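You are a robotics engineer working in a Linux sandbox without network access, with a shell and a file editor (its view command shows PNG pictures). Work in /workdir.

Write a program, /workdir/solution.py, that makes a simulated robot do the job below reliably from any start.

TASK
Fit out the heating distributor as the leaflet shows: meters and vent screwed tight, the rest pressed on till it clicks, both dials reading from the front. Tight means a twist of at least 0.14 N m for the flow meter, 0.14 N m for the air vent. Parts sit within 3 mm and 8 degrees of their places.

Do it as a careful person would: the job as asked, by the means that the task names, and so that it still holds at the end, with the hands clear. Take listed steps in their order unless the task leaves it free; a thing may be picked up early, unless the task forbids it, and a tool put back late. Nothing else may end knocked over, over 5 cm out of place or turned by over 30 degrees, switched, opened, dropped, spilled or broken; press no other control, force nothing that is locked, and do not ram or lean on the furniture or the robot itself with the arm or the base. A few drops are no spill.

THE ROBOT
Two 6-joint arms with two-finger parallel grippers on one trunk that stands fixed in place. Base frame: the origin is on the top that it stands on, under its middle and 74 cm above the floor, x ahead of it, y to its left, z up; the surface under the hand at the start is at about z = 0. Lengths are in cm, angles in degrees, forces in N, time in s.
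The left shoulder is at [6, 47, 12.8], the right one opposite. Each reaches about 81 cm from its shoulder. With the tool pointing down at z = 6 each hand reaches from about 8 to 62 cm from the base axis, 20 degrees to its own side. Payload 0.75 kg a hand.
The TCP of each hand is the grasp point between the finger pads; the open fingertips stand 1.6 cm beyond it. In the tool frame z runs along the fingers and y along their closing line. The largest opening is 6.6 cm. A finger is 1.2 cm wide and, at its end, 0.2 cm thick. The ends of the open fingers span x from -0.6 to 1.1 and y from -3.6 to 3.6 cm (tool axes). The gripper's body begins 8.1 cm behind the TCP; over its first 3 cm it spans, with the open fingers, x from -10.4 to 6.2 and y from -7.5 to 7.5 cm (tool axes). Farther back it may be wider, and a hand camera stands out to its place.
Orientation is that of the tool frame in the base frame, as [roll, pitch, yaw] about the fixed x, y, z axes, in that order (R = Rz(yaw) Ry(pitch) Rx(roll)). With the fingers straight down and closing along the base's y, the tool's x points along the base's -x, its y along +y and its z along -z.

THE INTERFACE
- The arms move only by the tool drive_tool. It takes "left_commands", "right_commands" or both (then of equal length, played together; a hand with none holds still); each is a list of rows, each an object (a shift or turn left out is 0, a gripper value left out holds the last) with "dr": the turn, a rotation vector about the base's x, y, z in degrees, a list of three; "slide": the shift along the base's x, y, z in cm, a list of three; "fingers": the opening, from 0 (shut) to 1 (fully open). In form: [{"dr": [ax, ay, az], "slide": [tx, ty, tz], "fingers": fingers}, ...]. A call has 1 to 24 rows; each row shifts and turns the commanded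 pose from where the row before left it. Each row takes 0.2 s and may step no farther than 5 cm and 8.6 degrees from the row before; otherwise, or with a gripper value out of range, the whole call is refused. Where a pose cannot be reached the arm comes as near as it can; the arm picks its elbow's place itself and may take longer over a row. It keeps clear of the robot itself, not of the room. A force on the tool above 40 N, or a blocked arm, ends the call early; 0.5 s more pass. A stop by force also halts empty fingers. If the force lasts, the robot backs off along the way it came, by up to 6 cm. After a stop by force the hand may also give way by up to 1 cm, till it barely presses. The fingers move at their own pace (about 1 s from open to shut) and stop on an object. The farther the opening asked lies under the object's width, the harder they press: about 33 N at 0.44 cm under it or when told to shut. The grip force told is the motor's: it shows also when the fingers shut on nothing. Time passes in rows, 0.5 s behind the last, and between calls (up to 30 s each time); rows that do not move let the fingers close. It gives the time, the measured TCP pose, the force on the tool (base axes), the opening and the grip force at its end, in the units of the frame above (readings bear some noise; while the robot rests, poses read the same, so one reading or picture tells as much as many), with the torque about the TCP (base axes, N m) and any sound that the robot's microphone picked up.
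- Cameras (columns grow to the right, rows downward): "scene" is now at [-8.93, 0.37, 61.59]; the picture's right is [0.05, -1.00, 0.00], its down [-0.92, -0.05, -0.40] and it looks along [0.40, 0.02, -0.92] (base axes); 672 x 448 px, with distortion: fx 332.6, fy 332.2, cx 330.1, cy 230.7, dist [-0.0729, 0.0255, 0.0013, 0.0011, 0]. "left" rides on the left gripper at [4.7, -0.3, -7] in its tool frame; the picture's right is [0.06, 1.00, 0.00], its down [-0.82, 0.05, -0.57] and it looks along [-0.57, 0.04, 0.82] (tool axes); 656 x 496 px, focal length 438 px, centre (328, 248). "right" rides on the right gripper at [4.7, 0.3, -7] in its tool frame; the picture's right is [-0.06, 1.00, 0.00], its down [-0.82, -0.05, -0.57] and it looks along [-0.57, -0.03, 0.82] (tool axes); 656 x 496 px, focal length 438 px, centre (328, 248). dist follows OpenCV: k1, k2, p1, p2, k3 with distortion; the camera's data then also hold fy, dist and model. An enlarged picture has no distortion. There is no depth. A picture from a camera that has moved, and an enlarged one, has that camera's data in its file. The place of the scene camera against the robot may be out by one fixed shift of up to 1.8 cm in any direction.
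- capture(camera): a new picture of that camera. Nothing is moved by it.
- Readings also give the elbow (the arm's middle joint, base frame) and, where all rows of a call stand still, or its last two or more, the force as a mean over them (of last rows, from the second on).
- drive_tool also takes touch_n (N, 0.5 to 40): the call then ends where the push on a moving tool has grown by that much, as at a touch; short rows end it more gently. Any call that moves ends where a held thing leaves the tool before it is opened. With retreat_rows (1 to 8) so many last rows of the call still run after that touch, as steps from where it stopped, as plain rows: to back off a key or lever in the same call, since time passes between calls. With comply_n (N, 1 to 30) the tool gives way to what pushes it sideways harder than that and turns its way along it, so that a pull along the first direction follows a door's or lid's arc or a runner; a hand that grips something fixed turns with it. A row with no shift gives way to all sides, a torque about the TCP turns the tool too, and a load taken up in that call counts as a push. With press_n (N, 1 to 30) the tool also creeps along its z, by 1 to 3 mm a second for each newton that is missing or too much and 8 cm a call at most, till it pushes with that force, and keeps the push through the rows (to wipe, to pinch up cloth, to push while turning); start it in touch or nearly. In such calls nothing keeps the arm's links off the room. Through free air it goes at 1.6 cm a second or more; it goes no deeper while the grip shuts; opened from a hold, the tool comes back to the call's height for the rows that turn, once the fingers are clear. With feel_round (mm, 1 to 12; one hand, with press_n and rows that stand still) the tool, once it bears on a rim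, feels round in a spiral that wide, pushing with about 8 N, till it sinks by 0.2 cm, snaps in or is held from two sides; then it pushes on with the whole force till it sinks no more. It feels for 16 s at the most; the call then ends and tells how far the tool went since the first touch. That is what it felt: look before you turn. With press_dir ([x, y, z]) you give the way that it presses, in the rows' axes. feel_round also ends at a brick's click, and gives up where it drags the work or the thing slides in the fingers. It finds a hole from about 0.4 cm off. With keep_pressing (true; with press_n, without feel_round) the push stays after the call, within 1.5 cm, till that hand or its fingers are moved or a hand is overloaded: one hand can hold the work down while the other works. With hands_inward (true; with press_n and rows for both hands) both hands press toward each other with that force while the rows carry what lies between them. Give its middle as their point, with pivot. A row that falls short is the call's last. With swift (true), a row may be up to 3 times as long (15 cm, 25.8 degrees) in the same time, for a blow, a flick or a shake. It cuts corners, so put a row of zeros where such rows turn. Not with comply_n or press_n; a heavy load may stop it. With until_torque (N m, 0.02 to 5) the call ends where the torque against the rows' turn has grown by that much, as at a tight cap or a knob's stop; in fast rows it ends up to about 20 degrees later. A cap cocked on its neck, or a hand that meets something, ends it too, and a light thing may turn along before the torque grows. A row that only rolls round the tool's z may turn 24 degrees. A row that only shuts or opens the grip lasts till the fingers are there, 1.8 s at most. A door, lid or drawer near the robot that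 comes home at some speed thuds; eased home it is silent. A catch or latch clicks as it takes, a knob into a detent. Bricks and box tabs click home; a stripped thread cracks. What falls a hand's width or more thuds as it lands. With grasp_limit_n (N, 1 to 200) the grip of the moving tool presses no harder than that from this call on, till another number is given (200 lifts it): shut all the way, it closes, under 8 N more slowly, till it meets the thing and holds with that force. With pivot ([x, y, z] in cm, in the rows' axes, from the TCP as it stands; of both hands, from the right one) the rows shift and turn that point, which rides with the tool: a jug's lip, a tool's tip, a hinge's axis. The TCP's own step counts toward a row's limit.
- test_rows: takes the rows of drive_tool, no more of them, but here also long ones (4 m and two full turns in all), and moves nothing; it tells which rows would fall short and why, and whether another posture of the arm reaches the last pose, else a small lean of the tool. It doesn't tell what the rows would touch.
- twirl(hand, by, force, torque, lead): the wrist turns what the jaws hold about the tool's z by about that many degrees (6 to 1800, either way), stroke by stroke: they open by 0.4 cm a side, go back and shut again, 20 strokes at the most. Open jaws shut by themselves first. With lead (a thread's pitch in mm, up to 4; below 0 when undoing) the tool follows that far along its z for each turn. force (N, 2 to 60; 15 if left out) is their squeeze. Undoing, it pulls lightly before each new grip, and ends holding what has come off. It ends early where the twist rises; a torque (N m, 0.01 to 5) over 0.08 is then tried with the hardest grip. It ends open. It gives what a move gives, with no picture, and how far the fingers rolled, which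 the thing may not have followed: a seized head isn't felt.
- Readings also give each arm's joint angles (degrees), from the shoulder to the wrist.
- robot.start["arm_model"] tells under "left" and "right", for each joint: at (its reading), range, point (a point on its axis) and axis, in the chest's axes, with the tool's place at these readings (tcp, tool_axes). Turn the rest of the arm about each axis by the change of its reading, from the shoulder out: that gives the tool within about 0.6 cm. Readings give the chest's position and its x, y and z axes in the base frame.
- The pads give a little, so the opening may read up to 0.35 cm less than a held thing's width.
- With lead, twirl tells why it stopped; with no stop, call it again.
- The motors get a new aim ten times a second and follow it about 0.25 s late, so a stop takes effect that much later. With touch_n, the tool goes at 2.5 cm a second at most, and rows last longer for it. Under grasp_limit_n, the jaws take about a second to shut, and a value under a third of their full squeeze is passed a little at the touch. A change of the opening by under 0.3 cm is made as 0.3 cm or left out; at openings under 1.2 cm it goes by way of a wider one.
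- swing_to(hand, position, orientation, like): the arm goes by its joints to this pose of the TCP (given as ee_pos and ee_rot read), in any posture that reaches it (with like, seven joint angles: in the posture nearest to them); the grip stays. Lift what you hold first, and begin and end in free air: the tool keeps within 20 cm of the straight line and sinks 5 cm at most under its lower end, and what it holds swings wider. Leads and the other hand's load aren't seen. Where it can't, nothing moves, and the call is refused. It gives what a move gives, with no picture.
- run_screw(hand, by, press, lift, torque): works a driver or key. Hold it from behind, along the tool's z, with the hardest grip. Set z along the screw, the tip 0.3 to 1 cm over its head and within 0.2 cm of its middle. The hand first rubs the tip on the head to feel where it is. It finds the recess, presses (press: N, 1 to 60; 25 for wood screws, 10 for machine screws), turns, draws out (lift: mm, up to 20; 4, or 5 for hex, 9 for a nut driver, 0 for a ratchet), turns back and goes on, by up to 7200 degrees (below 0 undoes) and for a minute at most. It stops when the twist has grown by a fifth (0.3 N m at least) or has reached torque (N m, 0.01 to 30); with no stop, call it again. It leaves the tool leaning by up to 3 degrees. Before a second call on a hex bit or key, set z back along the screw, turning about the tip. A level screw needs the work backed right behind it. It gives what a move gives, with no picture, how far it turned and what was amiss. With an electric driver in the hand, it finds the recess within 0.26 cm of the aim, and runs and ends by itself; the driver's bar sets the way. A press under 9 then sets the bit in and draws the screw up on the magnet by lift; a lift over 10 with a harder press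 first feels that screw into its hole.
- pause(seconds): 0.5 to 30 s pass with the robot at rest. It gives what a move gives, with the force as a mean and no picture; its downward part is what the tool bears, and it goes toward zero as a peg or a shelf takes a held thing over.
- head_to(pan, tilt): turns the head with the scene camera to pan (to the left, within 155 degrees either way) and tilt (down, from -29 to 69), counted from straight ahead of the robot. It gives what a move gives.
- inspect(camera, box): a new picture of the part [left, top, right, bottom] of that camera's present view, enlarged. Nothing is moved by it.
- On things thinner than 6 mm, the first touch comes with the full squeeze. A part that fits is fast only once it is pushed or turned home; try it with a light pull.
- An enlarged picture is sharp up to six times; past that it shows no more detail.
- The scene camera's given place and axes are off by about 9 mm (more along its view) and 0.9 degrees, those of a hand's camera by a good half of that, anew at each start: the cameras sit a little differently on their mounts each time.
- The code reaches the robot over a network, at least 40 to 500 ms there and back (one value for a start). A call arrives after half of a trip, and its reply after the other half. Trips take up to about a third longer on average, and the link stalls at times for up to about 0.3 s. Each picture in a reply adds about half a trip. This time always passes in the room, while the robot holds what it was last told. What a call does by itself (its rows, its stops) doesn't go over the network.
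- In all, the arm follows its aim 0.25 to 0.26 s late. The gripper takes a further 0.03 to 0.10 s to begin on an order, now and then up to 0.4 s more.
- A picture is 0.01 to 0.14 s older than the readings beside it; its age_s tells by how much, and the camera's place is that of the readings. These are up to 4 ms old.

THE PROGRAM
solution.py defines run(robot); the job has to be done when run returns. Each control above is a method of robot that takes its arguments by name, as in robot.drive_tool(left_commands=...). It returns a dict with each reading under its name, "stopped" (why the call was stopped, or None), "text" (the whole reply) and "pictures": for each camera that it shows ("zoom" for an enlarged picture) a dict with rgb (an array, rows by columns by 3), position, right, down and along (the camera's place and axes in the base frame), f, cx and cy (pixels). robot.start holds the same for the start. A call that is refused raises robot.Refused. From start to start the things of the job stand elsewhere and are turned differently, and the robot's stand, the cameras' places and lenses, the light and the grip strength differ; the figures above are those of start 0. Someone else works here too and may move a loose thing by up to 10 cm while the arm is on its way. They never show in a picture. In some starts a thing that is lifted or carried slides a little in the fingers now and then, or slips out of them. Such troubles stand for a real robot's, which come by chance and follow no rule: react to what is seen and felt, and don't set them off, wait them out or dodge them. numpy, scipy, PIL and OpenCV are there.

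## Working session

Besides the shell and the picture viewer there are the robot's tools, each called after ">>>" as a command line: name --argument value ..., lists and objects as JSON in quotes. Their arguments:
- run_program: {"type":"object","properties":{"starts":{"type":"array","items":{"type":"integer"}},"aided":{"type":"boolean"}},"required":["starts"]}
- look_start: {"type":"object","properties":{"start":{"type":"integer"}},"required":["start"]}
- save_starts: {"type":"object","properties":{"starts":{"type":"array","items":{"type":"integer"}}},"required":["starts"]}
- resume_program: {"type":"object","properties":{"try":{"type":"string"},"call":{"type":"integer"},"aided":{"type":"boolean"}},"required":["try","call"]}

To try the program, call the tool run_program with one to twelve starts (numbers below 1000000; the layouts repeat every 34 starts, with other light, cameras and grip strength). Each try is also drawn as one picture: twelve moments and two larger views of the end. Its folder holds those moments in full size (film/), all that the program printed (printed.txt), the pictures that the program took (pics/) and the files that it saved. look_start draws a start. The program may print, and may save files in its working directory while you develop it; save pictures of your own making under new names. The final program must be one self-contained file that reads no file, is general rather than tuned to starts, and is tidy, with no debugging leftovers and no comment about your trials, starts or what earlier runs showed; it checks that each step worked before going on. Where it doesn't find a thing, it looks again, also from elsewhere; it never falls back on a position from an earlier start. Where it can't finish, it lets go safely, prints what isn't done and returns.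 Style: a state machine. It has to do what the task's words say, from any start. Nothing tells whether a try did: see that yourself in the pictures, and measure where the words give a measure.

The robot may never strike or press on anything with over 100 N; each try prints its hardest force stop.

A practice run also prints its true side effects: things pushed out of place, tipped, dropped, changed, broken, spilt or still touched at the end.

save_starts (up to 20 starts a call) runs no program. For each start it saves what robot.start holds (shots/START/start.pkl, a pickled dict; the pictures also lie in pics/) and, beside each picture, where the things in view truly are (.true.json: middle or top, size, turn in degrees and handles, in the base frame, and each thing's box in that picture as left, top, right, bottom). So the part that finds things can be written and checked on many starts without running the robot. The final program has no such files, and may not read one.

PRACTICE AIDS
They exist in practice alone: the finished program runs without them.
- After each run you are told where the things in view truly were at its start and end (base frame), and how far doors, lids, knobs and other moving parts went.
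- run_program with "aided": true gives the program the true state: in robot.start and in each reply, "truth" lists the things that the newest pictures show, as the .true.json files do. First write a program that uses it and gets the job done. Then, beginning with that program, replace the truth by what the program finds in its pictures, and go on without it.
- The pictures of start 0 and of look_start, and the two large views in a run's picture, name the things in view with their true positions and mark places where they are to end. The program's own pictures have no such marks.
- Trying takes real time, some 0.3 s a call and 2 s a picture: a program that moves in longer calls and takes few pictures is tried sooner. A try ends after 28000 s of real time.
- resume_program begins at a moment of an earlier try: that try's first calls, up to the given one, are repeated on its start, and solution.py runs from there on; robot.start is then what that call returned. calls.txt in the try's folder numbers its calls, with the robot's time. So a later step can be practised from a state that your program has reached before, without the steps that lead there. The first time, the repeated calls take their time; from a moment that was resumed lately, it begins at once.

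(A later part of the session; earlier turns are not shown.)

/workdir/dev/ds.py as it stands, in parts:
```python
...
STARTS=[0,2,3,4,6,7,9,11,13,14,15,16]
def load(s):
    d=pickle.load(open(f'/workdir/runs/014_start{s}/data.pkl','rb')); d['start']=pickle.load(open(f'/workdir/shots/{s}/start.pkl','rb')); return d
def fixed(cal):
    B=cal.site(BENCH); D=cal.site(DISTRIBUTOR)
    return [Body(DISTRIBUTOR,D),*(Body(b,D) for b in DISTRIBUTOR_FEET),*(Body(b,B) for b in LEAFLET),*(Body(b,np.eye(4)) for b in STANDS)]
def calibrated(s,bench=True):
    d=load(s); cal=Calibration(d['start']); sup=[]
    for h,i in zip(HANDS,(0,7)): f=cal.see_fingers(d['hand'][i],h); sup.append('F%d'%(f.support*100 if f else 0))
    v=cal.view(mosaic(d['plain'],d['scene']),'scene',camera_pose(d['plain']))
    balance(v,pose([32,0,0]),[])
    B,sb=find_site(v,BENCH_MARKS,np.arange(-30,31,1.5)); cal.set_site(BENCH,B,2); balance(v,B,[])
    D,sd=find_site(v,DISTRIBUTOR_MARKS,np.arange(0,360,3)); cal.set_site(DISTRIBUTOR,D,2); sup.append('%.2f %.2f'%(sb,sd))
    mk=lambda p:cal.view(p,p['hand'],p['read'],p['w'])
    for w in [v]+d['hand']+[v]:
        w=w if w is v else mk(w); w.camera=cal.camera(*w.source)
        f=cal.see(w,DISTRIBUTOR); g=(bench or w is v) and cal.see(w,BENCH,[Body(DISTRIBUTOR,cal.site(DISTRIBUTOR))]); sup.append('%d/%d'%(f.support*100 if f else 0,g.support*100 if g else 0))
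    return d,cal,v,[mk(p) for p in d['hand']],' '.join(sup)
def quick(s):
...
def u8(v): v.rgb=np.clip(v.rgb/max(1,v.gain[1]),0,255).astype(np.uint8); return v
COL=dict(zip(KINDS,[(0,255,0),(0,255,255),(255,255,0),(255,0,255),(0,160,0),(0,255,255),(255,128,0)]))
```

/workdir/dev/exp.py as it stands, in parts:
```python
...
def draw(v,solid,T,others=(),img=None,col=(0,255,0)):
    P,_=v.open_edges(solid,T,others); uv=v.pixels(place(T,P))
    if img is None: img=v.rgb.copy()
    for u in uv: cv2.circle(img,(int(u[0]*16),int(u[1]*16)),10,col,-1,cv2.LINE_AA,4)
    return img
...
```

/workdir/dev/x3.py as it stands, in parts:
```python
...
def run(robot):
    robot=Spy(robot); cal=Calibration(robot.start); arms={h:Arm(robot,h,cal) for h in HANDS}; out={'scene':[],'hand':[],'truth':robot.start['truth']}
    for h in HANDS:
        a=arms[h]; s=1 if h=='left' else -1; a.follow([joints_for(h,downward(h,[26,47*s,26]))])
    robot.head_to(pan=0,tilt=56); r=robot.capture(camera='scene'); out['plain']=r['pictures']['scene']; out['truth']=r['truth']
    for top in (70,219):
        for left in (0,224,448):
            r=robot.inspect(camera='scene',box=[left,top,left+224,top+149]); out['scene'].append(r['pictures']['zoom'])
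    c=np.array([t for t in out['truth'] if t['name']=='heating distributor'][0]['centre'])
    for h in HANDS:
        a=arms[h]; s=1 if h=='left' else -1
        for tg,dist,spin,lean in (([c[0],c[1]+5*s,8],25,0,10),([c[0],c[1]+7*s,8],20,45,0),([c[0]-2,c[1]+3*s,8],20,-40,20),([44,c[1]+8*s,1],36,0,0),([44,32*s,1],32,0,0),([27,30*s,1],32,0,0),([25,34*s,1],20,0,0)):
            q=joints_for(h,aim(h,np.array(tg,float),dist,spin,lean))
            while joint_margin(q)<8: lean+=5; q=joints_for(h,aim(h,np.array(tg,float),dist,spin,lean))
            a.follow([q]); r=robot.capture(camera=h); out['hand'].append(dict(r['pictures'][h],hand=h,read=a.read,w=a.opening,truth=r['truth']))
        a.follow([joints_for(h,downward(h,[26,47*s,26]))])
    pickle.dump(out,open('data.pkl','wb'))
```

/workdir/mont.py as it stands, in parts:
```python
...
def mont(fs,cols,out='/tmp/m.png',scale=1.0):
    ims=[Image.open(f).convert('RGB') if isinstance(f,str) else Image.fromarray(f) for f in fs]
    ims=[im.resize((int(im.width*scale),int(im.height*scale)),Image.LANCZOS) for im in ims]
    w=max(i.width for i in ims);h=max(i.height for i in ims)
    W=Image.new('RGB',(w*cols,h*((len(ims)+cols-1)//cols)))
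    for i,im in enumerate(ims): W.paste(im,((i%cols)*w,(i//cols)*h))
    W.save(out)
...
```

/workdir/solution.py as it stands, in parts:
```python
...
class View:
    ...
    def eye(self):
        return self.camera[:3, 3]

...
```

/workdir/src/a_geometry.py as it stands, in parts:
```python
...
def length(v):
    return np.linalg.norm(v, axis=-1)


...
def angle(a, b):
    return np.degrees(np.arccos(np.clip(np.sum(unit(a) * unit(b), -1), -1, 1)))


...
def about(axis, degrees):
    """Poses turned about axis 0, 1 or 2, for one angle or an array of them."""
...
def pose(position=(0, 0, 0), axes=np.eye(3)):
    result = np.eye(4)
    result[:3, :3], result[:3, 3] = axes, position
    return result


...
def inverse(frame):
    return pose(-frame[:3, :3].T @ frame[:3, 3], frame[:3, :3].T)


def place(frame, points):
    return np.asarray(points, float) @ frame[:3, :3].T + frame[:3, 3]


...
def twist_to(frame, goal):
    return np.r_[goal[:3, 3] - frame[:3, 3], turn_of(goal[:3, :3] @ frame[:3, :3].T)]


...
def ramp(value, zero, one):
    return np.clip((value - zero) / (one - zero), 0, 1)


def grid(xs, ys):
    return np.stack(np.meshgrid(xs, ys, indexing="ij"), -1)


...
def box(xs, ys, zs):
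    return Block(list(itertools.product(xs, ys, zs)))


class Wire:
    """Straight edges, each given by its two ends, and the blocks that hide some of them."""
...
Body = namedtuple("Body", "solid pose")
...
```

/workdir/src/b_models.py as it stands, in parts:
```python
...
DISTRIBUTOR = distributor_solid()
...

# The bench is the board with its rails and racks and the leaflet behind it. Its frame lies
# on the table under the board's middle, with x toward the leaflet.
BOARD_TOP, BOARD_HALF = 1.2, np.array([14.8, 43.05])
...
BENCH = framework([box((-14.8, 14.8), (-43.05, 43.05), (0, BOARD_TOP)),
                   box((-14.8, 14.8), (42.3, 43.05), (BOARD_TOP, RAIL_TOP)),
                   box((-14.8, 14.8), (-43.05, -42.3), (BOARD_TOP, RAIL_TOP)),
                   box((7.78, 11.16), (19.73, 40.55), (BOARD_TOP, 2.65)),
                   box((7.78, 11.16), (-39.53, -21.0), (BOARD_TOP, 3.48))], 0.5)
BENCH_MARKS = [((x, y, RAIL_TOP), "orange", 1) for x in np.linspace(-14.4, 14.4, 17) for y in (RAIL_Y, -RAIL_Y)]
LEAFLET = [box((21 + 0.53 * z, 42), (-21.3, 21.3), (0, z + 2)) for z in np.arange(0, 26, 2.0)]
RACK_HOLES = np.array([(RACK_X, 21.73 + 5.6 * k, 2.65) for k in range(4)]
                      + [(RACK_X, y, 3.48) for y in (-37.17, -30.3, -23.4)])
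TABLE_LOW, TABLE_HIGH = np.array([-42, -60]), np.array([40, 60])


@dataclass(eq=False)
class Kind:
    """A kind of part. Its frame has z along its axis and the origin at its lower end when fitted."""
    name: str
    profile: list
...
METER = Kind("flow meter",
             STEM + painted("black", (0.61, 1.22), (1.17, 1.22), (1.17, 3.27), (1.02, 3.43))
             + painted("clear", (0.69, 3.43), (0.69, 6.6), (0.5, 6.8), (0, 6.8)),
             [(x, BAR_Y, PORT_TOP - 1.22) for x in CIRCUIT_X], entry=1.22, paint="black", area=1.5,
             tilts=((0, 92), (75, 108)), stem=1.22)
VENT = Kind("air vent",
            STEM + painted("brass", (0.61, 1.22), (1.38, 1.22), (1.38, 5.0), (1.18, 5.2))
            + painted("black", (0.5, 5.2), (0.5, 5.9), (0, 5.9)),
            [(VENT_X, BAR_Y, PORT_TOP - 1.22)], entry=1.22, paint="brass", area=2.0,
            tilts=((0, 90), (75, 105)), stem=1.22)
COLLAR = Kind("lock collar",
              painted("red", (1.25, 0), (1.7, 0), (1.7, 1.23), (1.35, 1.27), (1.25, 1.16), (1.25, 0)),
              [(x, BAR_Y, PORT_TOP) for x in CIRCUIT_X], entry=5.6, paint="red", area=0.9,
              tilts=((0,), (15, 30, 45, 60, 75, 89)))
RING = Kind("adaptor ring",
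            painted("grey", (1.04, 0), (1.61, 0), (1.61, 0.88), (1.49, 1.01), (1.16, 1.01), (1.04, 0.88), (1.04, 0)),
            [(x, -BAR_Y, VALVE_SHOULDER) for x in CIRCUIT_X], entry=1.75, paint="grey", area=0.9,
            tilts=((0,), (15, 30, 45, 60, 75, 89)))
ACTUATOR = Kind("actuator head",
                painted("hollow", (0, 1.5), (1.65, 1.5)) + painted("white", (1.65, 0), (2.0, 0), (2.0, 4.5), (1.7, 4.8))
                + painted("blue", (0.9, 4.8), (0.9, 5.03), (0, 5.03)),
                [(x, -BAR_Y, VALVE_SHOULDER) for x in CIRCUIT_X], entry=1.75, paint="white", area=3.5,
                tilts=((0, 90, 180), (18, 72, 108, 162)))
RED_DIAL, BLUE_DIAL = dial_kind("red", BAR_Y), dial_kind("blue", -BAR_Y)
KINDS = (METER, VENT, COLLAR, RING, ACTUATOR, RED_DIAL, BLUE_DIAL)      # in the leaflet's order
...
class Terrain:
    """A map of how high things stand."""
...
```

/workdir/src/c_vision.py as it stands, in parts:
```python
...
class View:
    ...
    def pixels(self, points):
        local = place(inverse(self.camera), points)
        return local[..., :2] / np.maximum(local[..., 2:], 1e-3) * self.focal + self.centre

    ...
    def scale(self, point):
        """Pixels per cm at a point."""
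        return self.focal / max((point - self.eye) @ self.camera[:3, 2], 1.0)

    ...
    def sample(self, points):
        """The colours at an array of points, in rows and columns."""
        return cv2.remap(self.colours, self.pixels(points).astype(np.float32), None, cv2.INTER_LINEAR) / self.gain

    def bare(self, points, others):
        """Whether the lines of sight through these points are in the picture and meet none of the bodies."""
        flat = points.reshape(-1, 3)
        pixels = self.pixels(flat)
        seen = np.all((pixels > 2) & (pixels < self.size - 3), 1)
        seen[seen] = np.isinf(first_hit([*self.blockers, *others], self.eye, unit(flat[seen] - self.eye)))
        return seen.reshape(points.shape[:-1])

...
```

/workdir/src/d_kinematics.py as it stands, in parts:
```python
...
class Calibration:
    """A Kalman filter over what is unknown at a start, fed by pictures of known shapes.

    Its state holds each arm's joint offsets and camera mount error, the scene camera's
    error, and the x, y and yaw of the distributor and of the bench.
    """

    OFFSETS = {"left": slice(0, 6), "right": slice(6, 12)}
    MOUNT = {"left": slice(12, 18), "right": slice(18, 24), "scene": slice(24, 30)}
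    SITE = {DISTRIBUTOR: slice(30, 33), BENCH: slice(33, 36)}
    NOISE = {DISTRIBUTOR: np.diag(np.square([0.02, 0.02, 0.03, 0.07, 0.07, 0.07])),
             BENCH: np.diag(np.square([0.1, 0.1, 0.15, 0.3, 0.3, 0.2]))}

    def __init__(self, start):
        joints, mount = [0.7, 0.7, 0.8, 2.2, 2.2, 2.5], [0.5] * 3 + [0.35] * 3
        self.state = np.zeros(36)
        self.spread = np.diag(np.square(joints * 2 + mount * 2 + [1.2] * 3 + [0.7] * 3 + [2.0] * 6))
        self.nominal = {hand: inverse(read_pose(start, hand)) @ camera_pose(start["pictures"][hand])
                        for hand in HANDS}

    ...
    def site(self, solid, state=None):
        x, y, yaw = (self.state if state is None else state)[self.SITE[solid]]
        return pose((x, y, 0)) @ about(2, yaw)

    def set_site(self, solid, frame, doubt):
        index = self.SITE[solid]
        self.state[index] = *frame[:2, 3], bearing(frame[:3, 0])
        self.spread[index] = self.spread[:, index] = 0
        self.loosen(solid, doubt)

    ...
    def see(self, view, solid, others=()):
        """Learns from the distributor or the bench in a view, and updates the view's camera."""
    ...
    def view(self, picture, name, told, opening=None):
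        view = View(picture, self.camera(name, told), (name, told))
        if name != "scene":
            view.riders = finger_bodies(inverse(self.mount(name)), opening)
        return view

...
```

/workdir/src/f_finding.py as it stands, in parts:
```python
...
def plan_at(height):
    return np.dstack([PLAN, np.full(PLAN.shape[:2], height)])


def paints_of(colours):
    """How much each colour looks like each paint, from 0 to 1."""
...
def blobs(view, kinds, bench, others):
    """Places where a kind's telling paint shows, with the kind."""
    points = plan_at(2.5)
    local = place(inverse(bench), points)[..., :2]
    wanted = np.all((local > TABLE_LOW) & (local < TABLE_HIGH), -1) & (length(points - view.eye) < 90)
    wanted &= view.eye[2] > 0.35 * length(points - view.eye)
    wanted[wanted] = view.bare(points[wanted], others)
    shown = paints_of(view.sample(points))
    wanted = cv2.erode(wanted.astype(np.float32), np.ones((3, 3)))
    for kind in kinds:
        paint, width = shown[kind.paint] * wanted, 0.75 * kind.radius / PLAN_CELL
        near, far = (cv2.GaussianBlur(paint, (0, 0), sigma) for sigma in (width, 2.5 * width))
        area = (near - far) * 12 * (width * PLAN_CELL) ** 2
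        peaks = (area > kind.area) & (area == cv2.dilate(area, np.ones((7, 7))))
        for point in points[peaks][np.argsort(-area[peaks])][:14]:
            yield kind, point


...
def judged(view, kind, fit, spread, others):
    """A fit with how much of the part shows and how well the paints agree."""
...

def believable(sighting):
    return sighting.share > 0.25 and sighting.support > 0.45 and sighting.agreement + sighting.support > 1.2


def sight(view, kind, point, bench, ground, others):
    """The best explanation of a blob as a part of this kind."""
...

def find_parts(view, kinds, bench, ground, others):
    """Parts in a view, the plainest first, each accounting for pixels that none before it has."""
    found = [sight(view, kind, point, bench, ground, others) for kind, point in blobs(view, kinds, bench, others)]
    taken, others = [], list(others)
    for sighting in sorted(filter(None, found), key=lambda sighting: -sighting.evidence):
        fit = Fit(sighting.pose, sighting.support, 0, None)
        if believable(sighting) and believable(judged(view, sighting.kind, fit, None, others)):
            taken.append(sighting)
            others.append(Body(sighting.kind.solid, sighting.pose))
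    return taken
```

View /tmp/m.png

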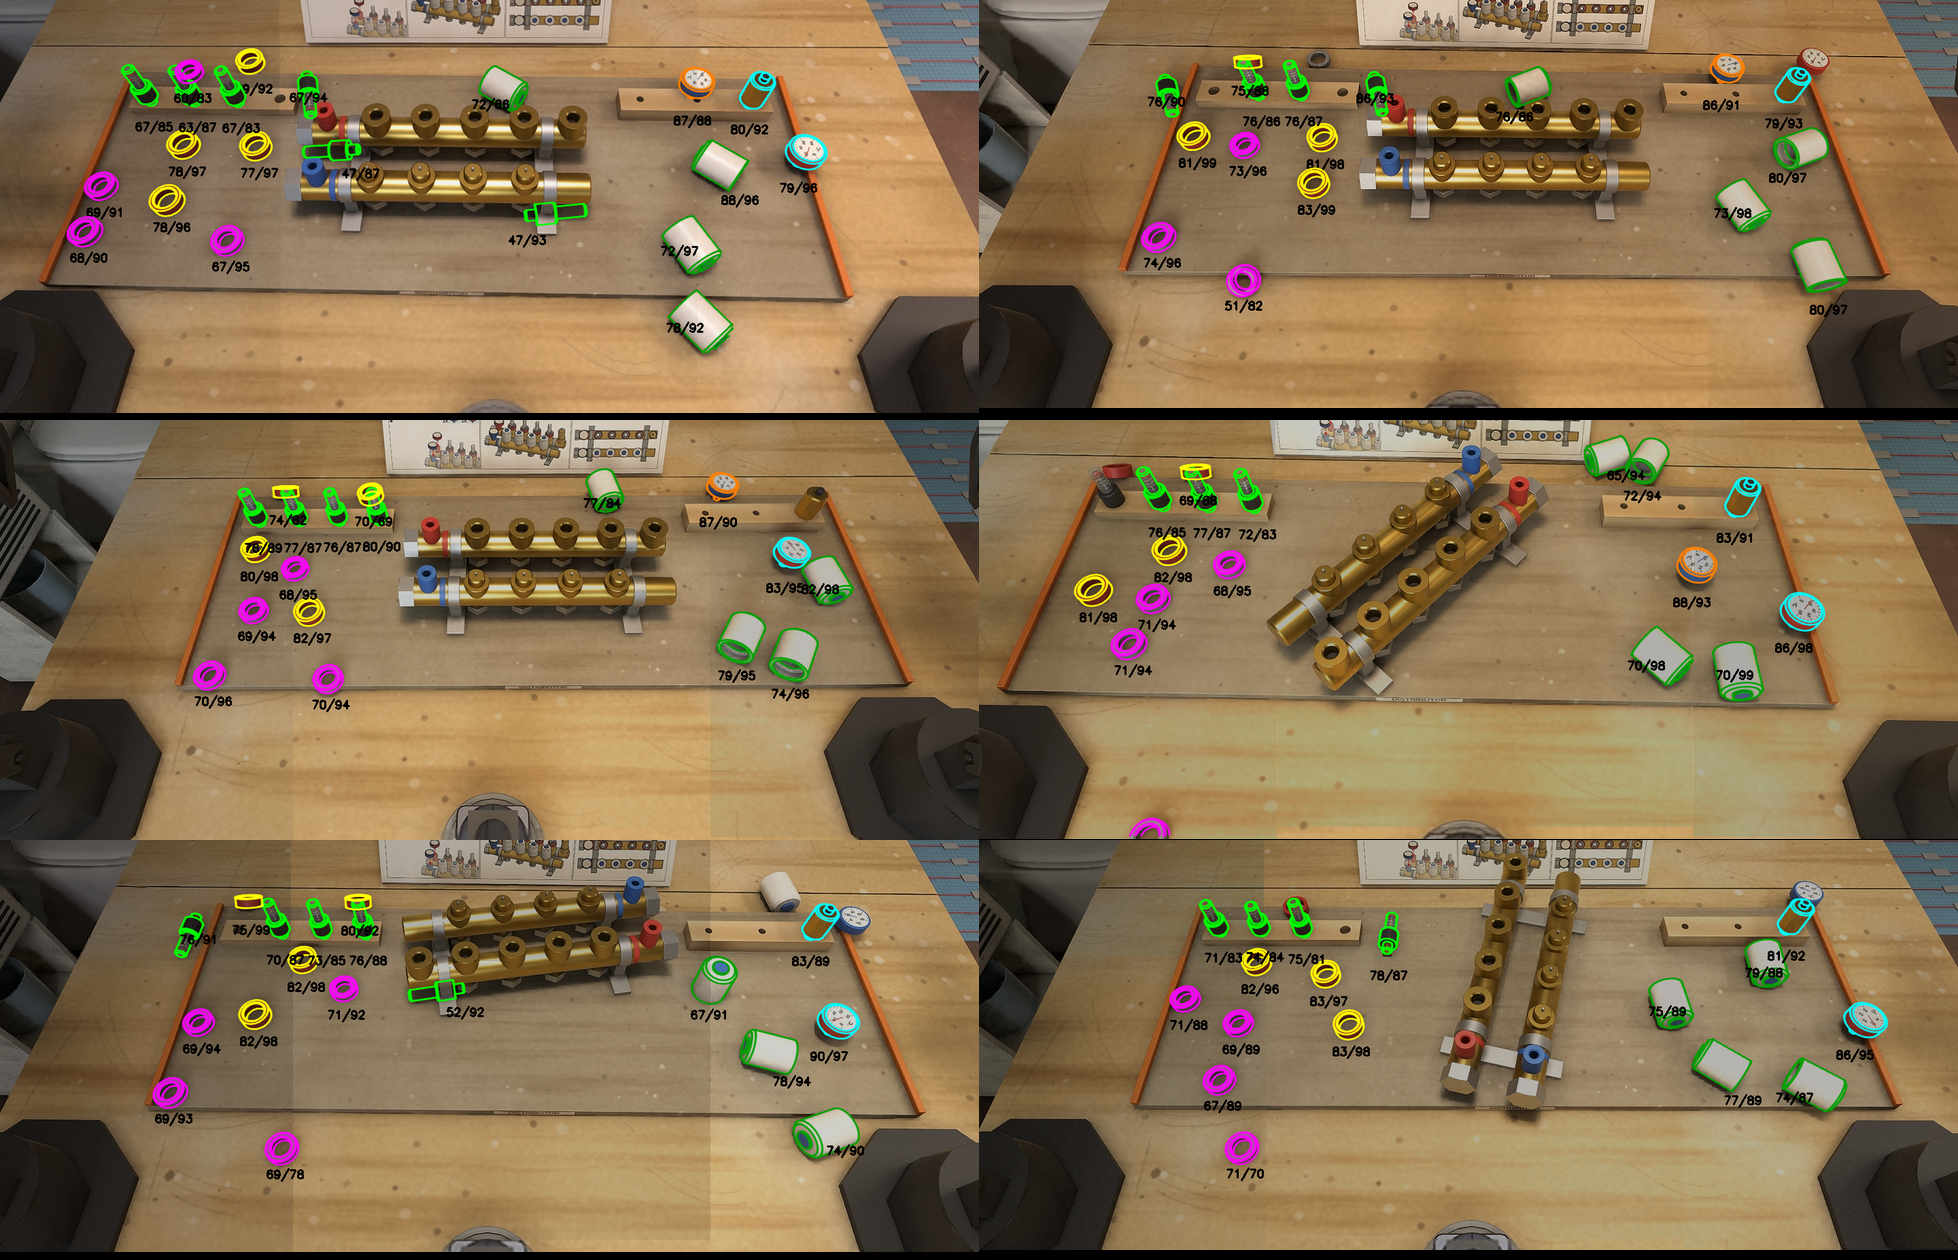

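```bash
cd /workdir && export OMP_NUM_THREADS=1 && sed -i 's/length(points - view.eye) < 90)/length(points - view.eye) < 110)/' src/f_finding.py && cat > dev/t_det2.py <<'E'
from ds import *
mode=sys.argv[1]; crops=[]; rows=[]; N=[0,0,0]; T=0
def crop(v,p,f,txt):
    img=v.rgb.copy()
    if f: draw(v,f.kind.solid,f.pose,img=img,col=COL[f.kind])
    u=v.pixels(p); r=int(4.5*v.scale(p)); c=cv2.resize(cv2.getRectSubPix(img,(2*r,2*r),(float(u[0]),float(u[1]))),(170,170)); cv2.putText(c,txt,(2,14),0,0.42,(255,255,255),1); crops.append(c)
for s in [int(a) for a in sys.argv[2:]] or STARTS:
    d,cal,v,hv=quick(s); B=cal.site(BENCH); ground=Terrain([Body(b,B) for b in BENCH.blocks])
    D=[t for t in d['truth'] if t['name']=='heating distributor'][0]; G=cal.site(DISTRIBUTOR)@inverse(pose([*D['centre'][:2],0])@about(2,D['yaw']))
    SF=find_parts(v,KINDS,B,ground,fixed(cal))
    for i,(w,tr) in enumerate([(v,d['truth'])] if mode=='s' else [(w,p['truth']) for w,p in zip(hv,d['hand'])]):
        t=time.time(); cal.see(w,DISTRIBUTOR); F=SF if w is v else find_parts(w,KINDS,B,ground,fixed(cal)); T+=time.time()-t; u8(w); used=[]
        for t in tr:
            k=[k for k in KINDS if k.name==t['name']]
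            if not k: continue
            k=k[0]; c=place(G,t['centre']); C=[f for f in F if f.kind is k and length(place(f.pose,k.solid.middle)-c)<2]
            if C:
                f=C[0]; used.append(f); N[0]+=1; e=place(f.pose,k.solid.middle)-c; dt=angle(f.pose[:3,2],Z)-t['tilt']; rows.append([KINDS.index(k),*e,dt,f.support,f.agreement,f.share])
                if length(e)>0.8 or abs(dt)>12: crop(w,c,f,'%d.%d BAD %.1f %d %d/%d'%(s,i,length(e),dt,f.support*100,f.agreement*100))
            elif w.bare(c+np.array([[0,0,0],[1,0,0],[-1,0,0],[0,1,0],[0,-1,0]]),fixed(cal)).all() and length(c-w.eye)<(110 if w is v else 45): N[1]+=1; crop(w,c,None,'%d.%d MISS %s'%(s,i,k.name[-6:]))
        for f in F:
            if not any(f is u for u in used) and (f.kind not in(ACTUATOR,RED_DIAL,BLUE_DIAL) or f.support<0.6 or (w is not v and not any(g.kind is f.kind and length(g.pose[:3,3]-f.pose[:3,3])<2 for g in SF))): N[2]+=1; crop(w,place(f.pose,f.kind.solid.middle),f,'%d.%d FALSE %d/%d/%d'%(s,i,f.support*100,f.agreement*100,f.share*100))
    if mode=='s': print(s,[sum(f.kind is k for f in F) for k in KINDS],end='; ')
rows=np.array(rows); print('\nhit miss false',N,'time',T,len(crops))
for k in range(5): r=rows[rows[:,0]==k]; print(KINDS[k].name,'med',np.median(r[:,1:],0),'p90',np.percentile(abs(r[:,1:5]),90,0),'p5',np.percentile(r[:,5:7],5,0))
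mont(crops[:80],10)
E
python3 dev/t_det2.py s
```

```text
0 [6, 1, 4, 4, 4, 1, 1]; 2 [4, 1, 4, 2, 4, 1, 1]; 3 [5, 1, 4, 4, 4, 1, 1]; 4 [4, 1, 4, 0, 4, 1, 1]; 6 [5, 1, 4, 3, 4, 1, 1]; 7 [4, 1, 3, 4, 4, 1, 1]; 9 [4, 1, 4, 1, 4, 1, 1]; 11 [4, 1, 4, 0, 4, 1, 1]; 13 [4, 1, 4, 2, 4, 1, 1]; 14 [5, 1, 4, 2, 4, 1, 1]; 15 [5, 1, 3, 2, 4, 1, 1]; 16 [4, 1, 4, 1, 4, 1, 1]; 
hit miss false [152, 27, 9] time 0.7846975326538086 37
flow meter med [ 0.09 -0.07  0.02  0.55  0.76  0.87  1.  ] p90 [0.24 0.15 0.06 2.43] p5 [0.67 0.82]
air vent med [ 0.18 -0.23 -0.06  1.15  0.8   0.92  1.  ] p90 [0.25 0.28 0.08 2.55] p5 [0.78 0.9 ]
lock collar med [ 0.13 -0.06 -0.11  0.62  0.81  0.98  1.  ] p90 [0.28 0.24 0.14 1.33] p5 [0.71 0.81]
adaptor ring med [ 0.15 -0.02 -0.12  0.96  0.7   0.94  1.  ] p90 [0.33 0.14 0.15 1.63] p5 [0.64 0.88]
actuator head med [ 0.09 -0.12  0.02  0.36  0.76  0.91  1.  ] p90 [0.21 0.19 0.13 2.62] p5 [0.68 0.79]
```

View /tmp/m.png

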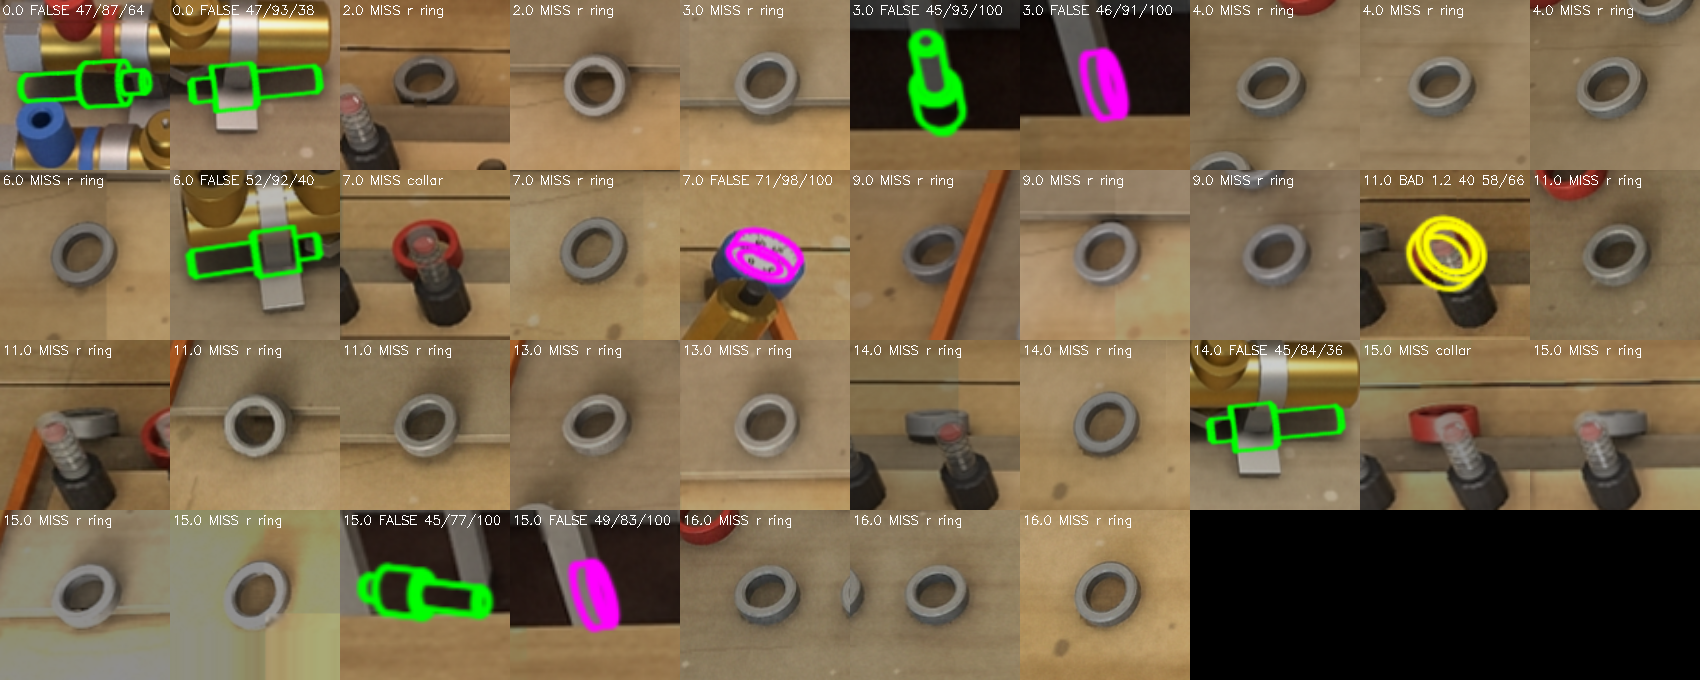

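```bash
cd /workdir && export OMP_NUM_THREADS=1 && python3 - <<'E'
p='src/f_finding.py'; s=open(p).read()
s=s[:s.index('def find_parts(')]+'''def find_parts(view, kinds, bench, ground, others):
    """Parts in a view, the plainest first, each accounting for pixels that none before it has."""
    taken, others = [], list(others)
    for group in ((ACTUATOR, RED_DIAL, BLUE_DIAL, VENT), (METER, COLLAR), (RING,)):
        found = [sight(view, kind, point, bench, ground, others)
                 for kind, point in blobs(view, [kind for kind in group if kind in kinds], bench, others)]
        for sighting in sorted(filter(believable, found), key=lambda sighting: -sighting.evidence):
            if believable(judged(view, sighting.kind, sighting, None, others)):
                taken.append(sighting)
                others.append(Body(sighting.kind.solid, sighting.pose))
    return taken


'''
s=s.replace('''    return sighting.share > 0.25 and sighting.support > 0.45 and sighting.agreement + sighting.support > 1.2''',
'''    return bool(sighting and sighting.share > 0.25 and sighting.support > 0.55
                and sighting.agreement + sighting.support > 1.25)''')
s=s.replace('''    points = plan_at(2.5)
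    local = place(inverse(bench), points)[..., :2]
    wanted = np.all((local > TABLE_LOW) & (local < TABLE_HIGH), -1) & (length(points - view.eye) < 110)
    wanted &= view.eye[2] > 0.35 * length(points - view.eye)
''','''    points = plan_at(2.5)
    local = place(inverse(bench), points)[..., :2]
    wanted = np.all((local > TABLE_LOW) & (local < TABLE_HIGH - [4, 2]), -1)
    wanted &= view.eye[2] > 0.45 * length(points - view.eye)
''')
s=s.replace('''    """Places where a kind's telling paint shows, with the kind."""
''','''    """Places where a kind's telling paint shows, with the kind."""
    if not kinds:
        return
''').replace('[:14]','[:16]')
open(p,'w').write(s)
E
python3 dev/t_det2.py s; cp /tmp/m.png /tmp/m1.png; python3 dev/t_det2.py h; python3 -c "
import sys; sys.path.insert(0,'dev')
from ds import *
for t in load(0)['truth']: print(t['name'],t['centre'],t['size'],t['foot_top_z'],t['tilt'])"
```

```text
0 [4, 1, 4, 4, 4, 1, 1]; 2 [4, 1, 4, 4, 4, 1, 1]; 3 [4, 1, 3, 7, 4, 2, 1]; 4 [4, 1, 3, 6, 4, 2, 1]; 6 [4, 1, 4, 4, 4, 1, 1]; 7 [4, 1, 3, 6, 4, 1, 1]; 9 [4, 1, 4, 5, 4, 1, 1]; 11 [4, 1, 3, 4, 4, 1, 1]; 13 [4, 1, 3, 5, 4, 2, 1]; 14 [4, 1, 4, 4, 4, 1, 1]; 15 [4, 1, 3, 4, 4, 1, 1]; 16 [4, 1, 4, 5, 4, 1, 1]; 
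hit miss false [172, 8, 13] time 0.6287024021148682 21
flow meter med [ 0.09 -0.07  0.02  0.55  0.76  0.87  1.  ] p90 [0.24 0.15 0.06 2.43] p5 [0.67 0.81]
air vent med [ 0.18 -0.23 -0.06  1.15  0.8   0.92  1.  ] p90 [0.25 0.28 0.08 2.55] p5 [0.78 0.9 ]
lock collar med [ 0.13 -0.06 -0.11  0.64  0.81  0.98  1.  ] p90 [0.26 0.18 0.14 1.27] p5 [0.73 0.88]
adaptor ring med [ 0.09 -0.03 -0.12  1.05  0.7   0.94  1.  ] p90 [0.3  0.2  0.15 2.03] p5 [0.63 0.72]
actuator head med [ 0.09 -0.12  0.02  0.36  0.76  0.91  1.  ] p90 [0.21 0.19 0.13 2.62] p5 [0.68 0.79]

hit miss false [629, 27, 213] time 109.29883551597595 265
flow meter med [ 0.1  -0.09 -0.01  1.08  0.7   0.82  1.  ] p90 [0.31 0.31 0.1  4.08] p5 [0.61 0.72]
air vent med [ 0.1  -0.11 -0.06  0.65  0.75  0.85  1.  ] p90 [0.22 0.46 0.19 1.84] p5 [0.68 0.77]
lock collar med [ 0.13 -0.15 -0.1   1.17  0.78  0.98  1.  ] p90 [0.36 0.42 0.22 7.66] p5 [0.67 0.86]
adaptor ring med [ 0.08 -0.11 -0.08  1.5   0.68  0.89  1.  ] p90 [ 0.33  0.51  0.21 10.5 ] p5 [0.56 0.74]
actuator head med [ 0.02 -0.1   0.07 -0.21  0.73  0.89  1.  ] p90 [0.21 0.35 0.19 3.15] p5 [0.62 0.74]
heating distributor [30.1, 6.0, 5.5] [32.8, 14.4, 8.6] [1.2, 9.8] 0
flow meter [41.0, 43.7, 4.8] [2.4, 2.4, 6.8] [1.4, 8.2] 0
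flow meter [41.0, 38.1, 4.8] [2.4, 2.4, 6.8] [1.4, 8.2] 0
flow meter [40.9, 32.5, 4.8] [2.4, 2.4, 6.8] [1.4, 8.2] 0
flow meter [41.8, 23.5, 2.4] [2.4, 2.4, 6.8] [1.2, 3.6] 90
air vent [40.2, -32.0, 5.2] [2.8, 2.8, 6.0] [2.2, 8.2] 0
lock collar [34.2, 28.8, 1.9] [3.2, 3.4, 1.3] [1.2, 2.5] 0
lock collar [34.4, 37.7, 1.9] [3.2, 3.4, 1.3] [1.2, 2.5] 0
lock collar [48.7, 33.0, 0.7] [3.2, 3.4, 1.3] [0.0, 1.3] 0
lock collar [26.7, 37.5, 1.9] [3.2, 3.4, 1.3] [1.2, 2.5] 0
adaptor ring [46.0, 40.2, 1.8] [3.0, 3.2, 1.1] [1.2, 2.3] 0
adaptor ring [28.6, 45.9, 1.8] [3.0, 3.2, 1.1] [1.2, 2.3] 0
adaptor ring [22.8, 45.6, 1.8] [3.0, 3.2, 1.1] [1.2, 2.3] 0
adaptor ring [21.8, 29.4, 1.8] [3.0, 3.2, 1.1] [1.2, 2.3] 0
actuator head [42.0, -1.6, 3.2] [4.0, 4.0, 5.1] [1.2, 5.2] 90
actuator head [31.1, -26.1, 3.2] [4.0, 4.0, 5.1] [1.2, 5.2] 90
```

View /tmp/m.png

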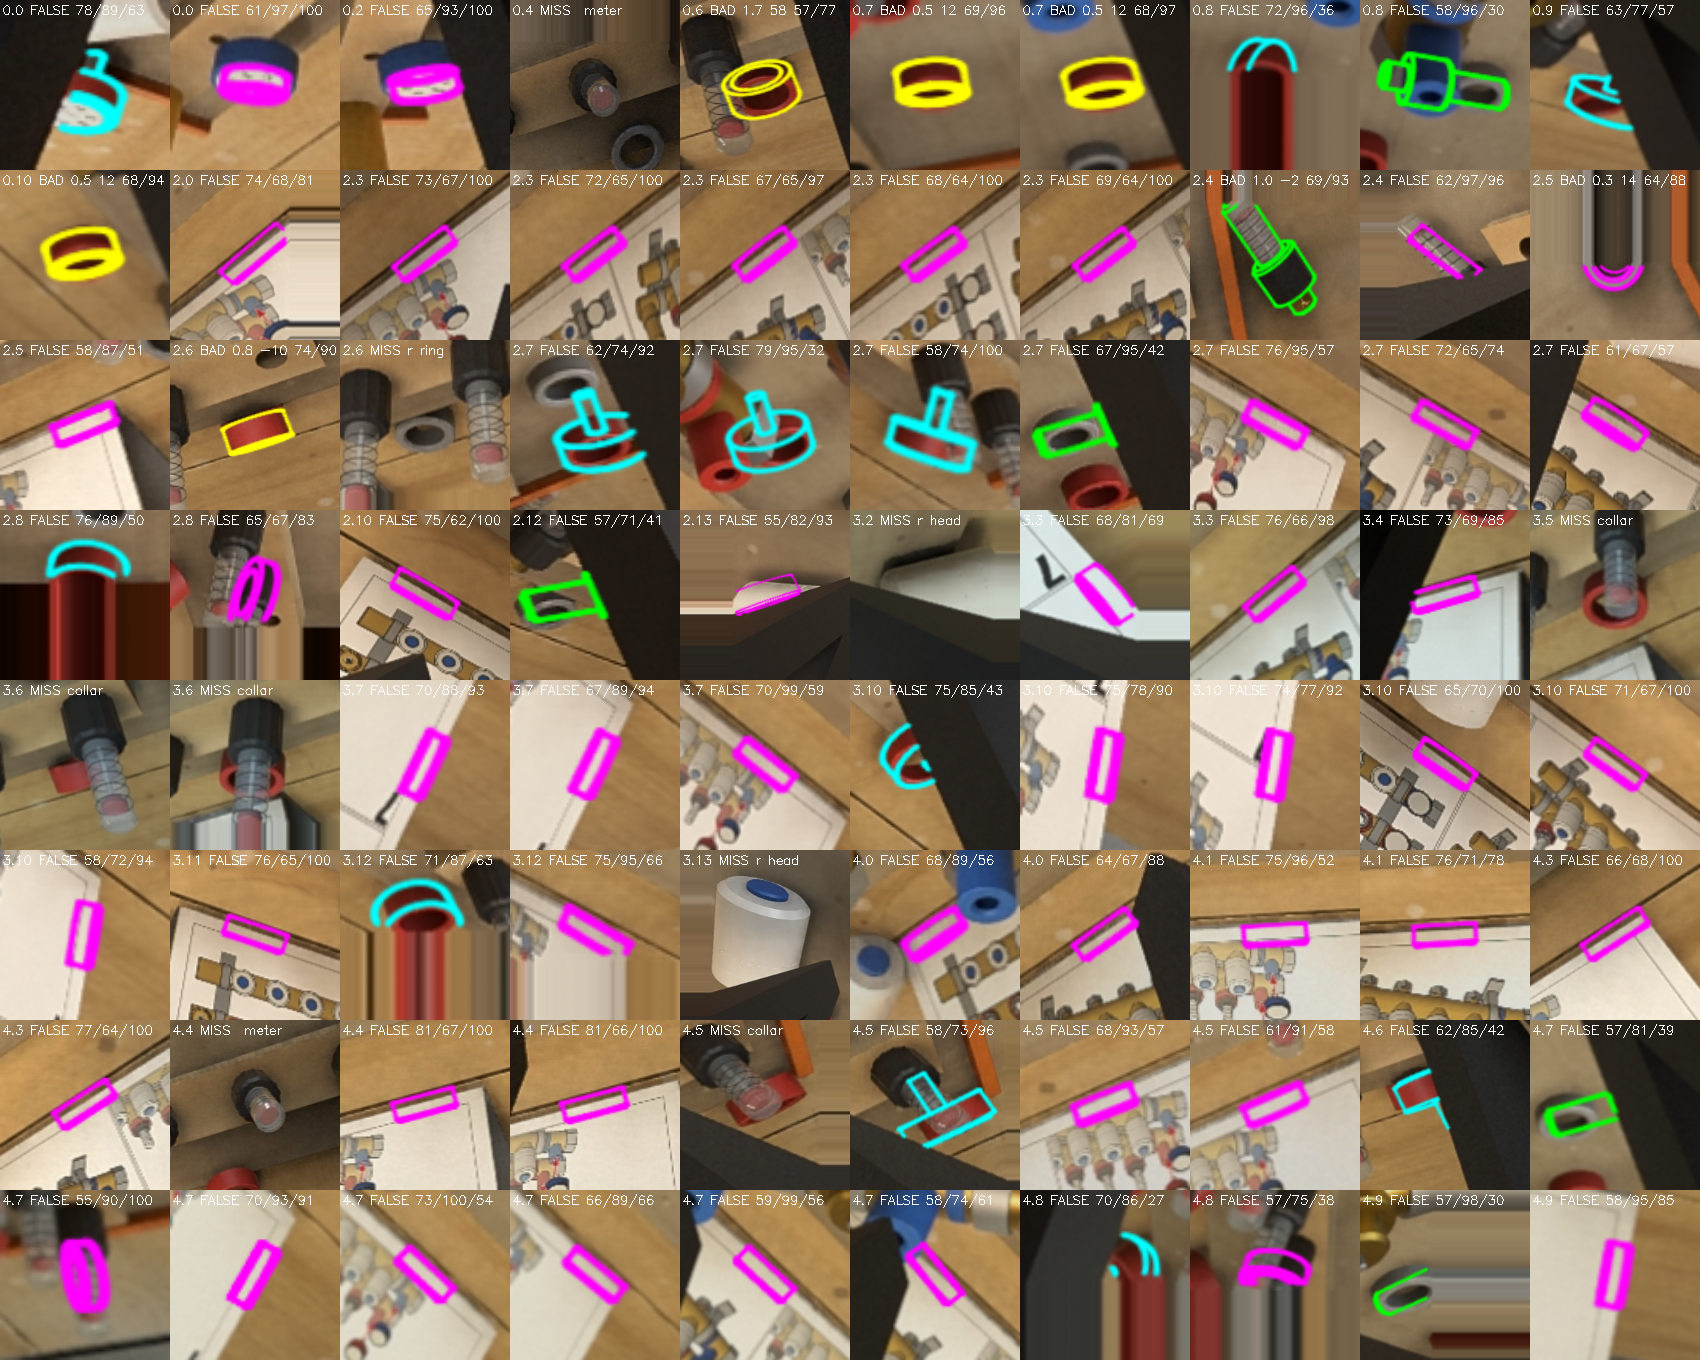

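```bash
cd /workdir && export OMP_NUM_THREADS=1 && cat > /tmp/a.py <<'E'
import sys; sys.path.insert(0,'/workdir/dev')
from ds import *
def make(p):
    up=np.array([p['s'],0,1]); a=np.array([p['x'],p['l'],0.]); b=np.array([p['x'],-p['r'],0.])
    return Wire([(a+up*p['z'],b+up*p['z']),(a+up*.5,a+up*25),(b+up*.5,b+up*25)],0.5)
ims=[]
for s in (0,2,3,4,6,7,9,11,13,14,15,16):
    d,cal,v,hv=quick(s); B=cal.site(BENCH); best=[]
    # brightness profile on the plane z=0.3 along x and on the sheet along y
    for w in [v,hv[3],hv[10]]:
        cal.see(w,DISTRIBUTOR); xs=np.arange(17,26,0.1); P=place(B,np.dstack([grid(xs,np.arange(-18,18,.5)),np.full((len(xs),72),0.3)])); ok=w.bare(P,[Body(DISTRIBUTOR,cal.site(DISTRIBUTOR))]); wh=paints_of(w.sample(P))['white']; pr=(wh*ok).sum(1)/(ok.sum(1)+1e-6); best.append(xs[np.argmax(pr>0.5)])
    ys=np.arange(-26,26,0.1); e=[]
    for z in (3,10):
        P=place(B,[[(21+0.53*z,y,z) for y in ys]]); wh=paints_of(v.sample(P))['white'][0]; e+=[ys[wh>0.5].min(),ys[wh>0.5].max()]
    print(s,np.array(best),np.array(e))
E
python3 /tmp/a.py
```

```text
0 [21.6 21.4 21.3] [-21.   20.9 -20.9  20.9]
2 [20.2 20.  20.1] [-21.3  21.3 -21.2  21.2]
3 [20.2 20.1 20. ] [-20.4  22.1 -20.3  22.1]
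4 [20.  19.9 19.9] [-20.5  22.  -20.5  21.9]
6 [20.7 20.5 20.5] [-21.1  21.2 -21.1  21.1]
7 [20.1 20.  20. ] [-21.3  21.2 -21.2  21.1]
9 [20.1 19.9 19.9] [-21.3  21.2 -21.2  21.2]
11 [20.1 20.  19.8] [-21.4  21.2 -21.3  21.2]
13 [20.2 19.9 19.9] [-21.4  21.2 -21.3  21.2]
14 [20.2 20.1 20. ] [-21.3  21.1 -21.2  21.1]
15 [20.5 20.3 20.3] [-22.4  20.1 -22.3  20.1]
16 [20.3 20.2 20. ] [-21.4  21.2 -21.3  21.1]
```

```bash
cd /workdir && export OMP_NUM_THREADS=1 && python3 - <<'E'
p='src/b_models.py'; s=open(p).read()
s=s.replace('''LEAFLET = [box((21 + 0.53 * z, 42), (-21.3, 21.3), (0, z + 2)) for z in np.arange(0, 26, 2.0)]
''','')
s=s.replace('''TABLE_LOW, TABLE_HIGH = np.array([-42, -60]), np.array([40, 60])
''','''TABLE_LOW, TABLE_HIGH = np.array([-42, -60]), np.array([40, 60])

# The leaflet leans back on a wedge behind the board. Its frame lies under the middle of its lower edge.
LEAFLET_BEHIND = 20.2
LEAFLET = Wire([((0, -21.2, 0.3), (0, 21.2, 0.3)), *(((0, y, 0.3), (12.7, y, 24.3)) for y in (21.2, -21.2))], 0.3)
LEAFLET_STEPS = [box((0.53 * z - 0.5, 22), (-21.6, 21.6), (0, z + 2)) for z in np.arange(0, 28, 2.0)]
''')
s=s.replace('''# The bench is the board with its rails and racks and the leaflet behind it. Its frame lies
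# on the table under the board's middle, with x toward the leaflet.''','''# The bench is the board with its rails and racks. Its frame lies on the table under the
# board's middle, with x toward the leaflet.''')
s=s.replace("tilts=((0,), (15, 30, 45, 60, 75, 89))","tilts=((0,), (15, 30, 45, 60, 88))")
open(p,'w').write(s)
p='src/d_kinematics.py'; s=open(p).read()
s=s.replace("BENCH: slice(33, 36)}","BENCH: slice(33, 36), LEAFLET: slice(36, 39)}")
s=s.replace("BENCH: np.diag(np.square([0.1, 0.1, 0.15, 0.3, 0.3, 0.2]))}","BENCH: np.diag(np.square([0.1, 0.1, 0.15, 0.3, 0.3, 0.2])),\n             LEAFLET: np.diag(np.square([0.3, 0.3, 0.3, 2.0, 2.0, 0.3]))}")
s=s.replace("np.zeros(36)","np.zeros(39)").replace("[2.0] * 6","[2.0] * 9").replace("x, y and yaw of the distributor and of the bench","x, y and yaw of the distributor, the bench and the leaflet")
open(p,'w').write(s)
p='src/f_finding.py'; s=open(p).read()
s=s.replace("((ACTUATOR, RED_DIAL, BLUE_DIAL, VENT), (METER, COLLAR), (RING,))","((METER, VENT, COLLAR, ACTUATOR, RED_DIAL, BLUE_DIAL), (RING,))")
s=s.replace('''    return bool(sighting and sighting.share > 0.25 and sighting.support > 0.55
                and sighting.agreement + sighting.support > 1.25)''','''    return bool(sighting and sighting.share > 0.3 and sighting.support > 0.52 and quality(sighting) > 1.27)''')
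s=s.replace('''def believable(''','''def quality(sighting):
    odd = np.abs(np.subtract(sighting.kind.tilts[0], angle(sighting.pose[:3, 2], Z))).min()
    return sighting.support + sighting.agreement - 0.2 * (1 - sighting.share) - 0.12 * ramp(odd, 6, 80)


def believable(''')
s=s.replace('''    wanted &= view.eye[2] > 0.45 * length(points - view.eye)
''','''    wanted &= length(points - view.eye) < min(view.focal / 8.5, view.eye[2] / 0.45)
''')
open(p,'w').write(s)
p='dev/ds.py'; s=open(p).read()
s=s.replace("*(Body(b,B) for b in LEAFLET)","*(Body(b,cal.site(LEAFLET)) for b in LEAFLET_STEPS)")
s=s.replace("    return d,cal,v,[mk(p)","    cal.set_site(LEAFLET,cal.site(BENCH)@pose(X*LEAFLET_BEHIND),0.8); f=cal.see(v,LEAFLET,[Body(DISTRIBUTOR,cal.site(DISTRIBUTOR))]); print('L',f and round(f.support,2),twist_to(cal.site(BENCH),cal.site(LEAFLET))[[0,1,5]],end=' ')\n    return d,cal,v,[mk(p)")
open(p,'w').write(s)
E
rm /tmp/cal*.pkl; sed -i 's/mont(crops\[:80\],10)/mont(crops[:70],10)/' dev/t_det2.py; python3 dev/t_det2.py s; cp /tmp/m.png /tmp/m1.png; python3 dev/t_det2.py h
```

```text
L 0.96 [21.43 -0.51  0.74] 0 [4, 1, 4, 4, 4, 1, 1]; L 0.98 [20.56  0.1  -0.01] 2 [4, 1, 4, 3, 4, 1, 1]; L 0.95 [20.61  0.7  -0.05] 3 [4, 1, 3, 4, 4, 1, 1]; L 0.95 [20.29  0.64  0.25] 4 [4, 1, 4, 6, 4, 1, 1]; L 0.97 [20.99 -0.04 -0.36] 6 [5, 1, 4, 4, 4, 1, 1]; L 0.93 [21.57 -0.71  0.44] 7 [4, 1, 3, 7, 4, 1, 1]; L 0.97 [20.17 -0.07  0.16] 9 [4, 0, 4, 4, 4, 1, 1]; L 0.95 [20.49 -0.    0.25] 11 [4, 1, 3, 3, 4, 1, 1]; L 0.97 [20.49 -0.13  0.18] 13 [4, 1, 4, 4, 4, 1, 1]; L 0.97 [20.41  0.23  0.02] 14 [5, 1, 4, 4, 4, 1, 1]; L 0.94 [20.4  -1.28  0.17] 15 [4, 1, 3, 4, 4, 1, 1]; L 0.89 [20.41 -0.63  1.4 ] 16 [4, 1, 4, 4, 4, 1, 1]; 
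hit miss false [173, 7, 7] time 0.6858651638031006 14
flow meter med [ 0.1  -0.07  0.02  0.55  0.76  0.87  1.  ] p90 [0.24 0.15 0.06 2.44] p5 [0.67 0.82]
air vent med [ 0.18 -0.23 -0.06  0.84  0.8   0.92  1.  ] p90 [0.25 0.28 0.08 2.46] p5 [0.79 0.9 ]
lock collar med [ 0.13 -0.06 -0.11  0.61  0.81  0.98  1.  ] p90 [0.26 0.21 0.14 1.23] p5 [0.73 0.83]
adaptor ring med [ 0.09 -0.03 -0.12  1.04  0.7   0.94  1.  ] p90 [0.3  0.19 0.15 2.06] p5 [0.63 0.71]
actuator head med [ 0.09 -0.13  0.02  0.35  0.76  0.91  1.  ] p90 [0.21 0.19 0.13 2.64] p5 [0.68 0.79]

hit miss false [548, 23, 33] time 82.72997188568115 73
flow meter med [ 0.11 -0.11 -0.01  0.92  0.71  0.82  1.  ] p90 [0.32 0.32 0.1  3.94] p5 [0.63 0.72]
air vent med [ 0.15 -0.06 -0.08  0.58  0.74  0.88  0.97] p90 [0.22 0.16 0.24 1.22] p5 [0.68 0.8 ]
lock collar med [ 0.13 -0.12 -0.09  1.08  0.78  0.98  1.  ] p90 [0.36 0.37 0.21 3.18] p5 [0.67 0.88]
adaptor ring med [ 0.08 -0.11 -0.1   1.25  0.67  0.9   1.  ] p90 [ 0.37  0.34  0.21 10.54] p5 [0.57 0.76]
actuator head med [ 0.02 -0.1   0.08 -0.25  0.73  0.89  1.  ] p90 [0.18 0.26 0.19 3.06] p5 [0.62 0.75]
```

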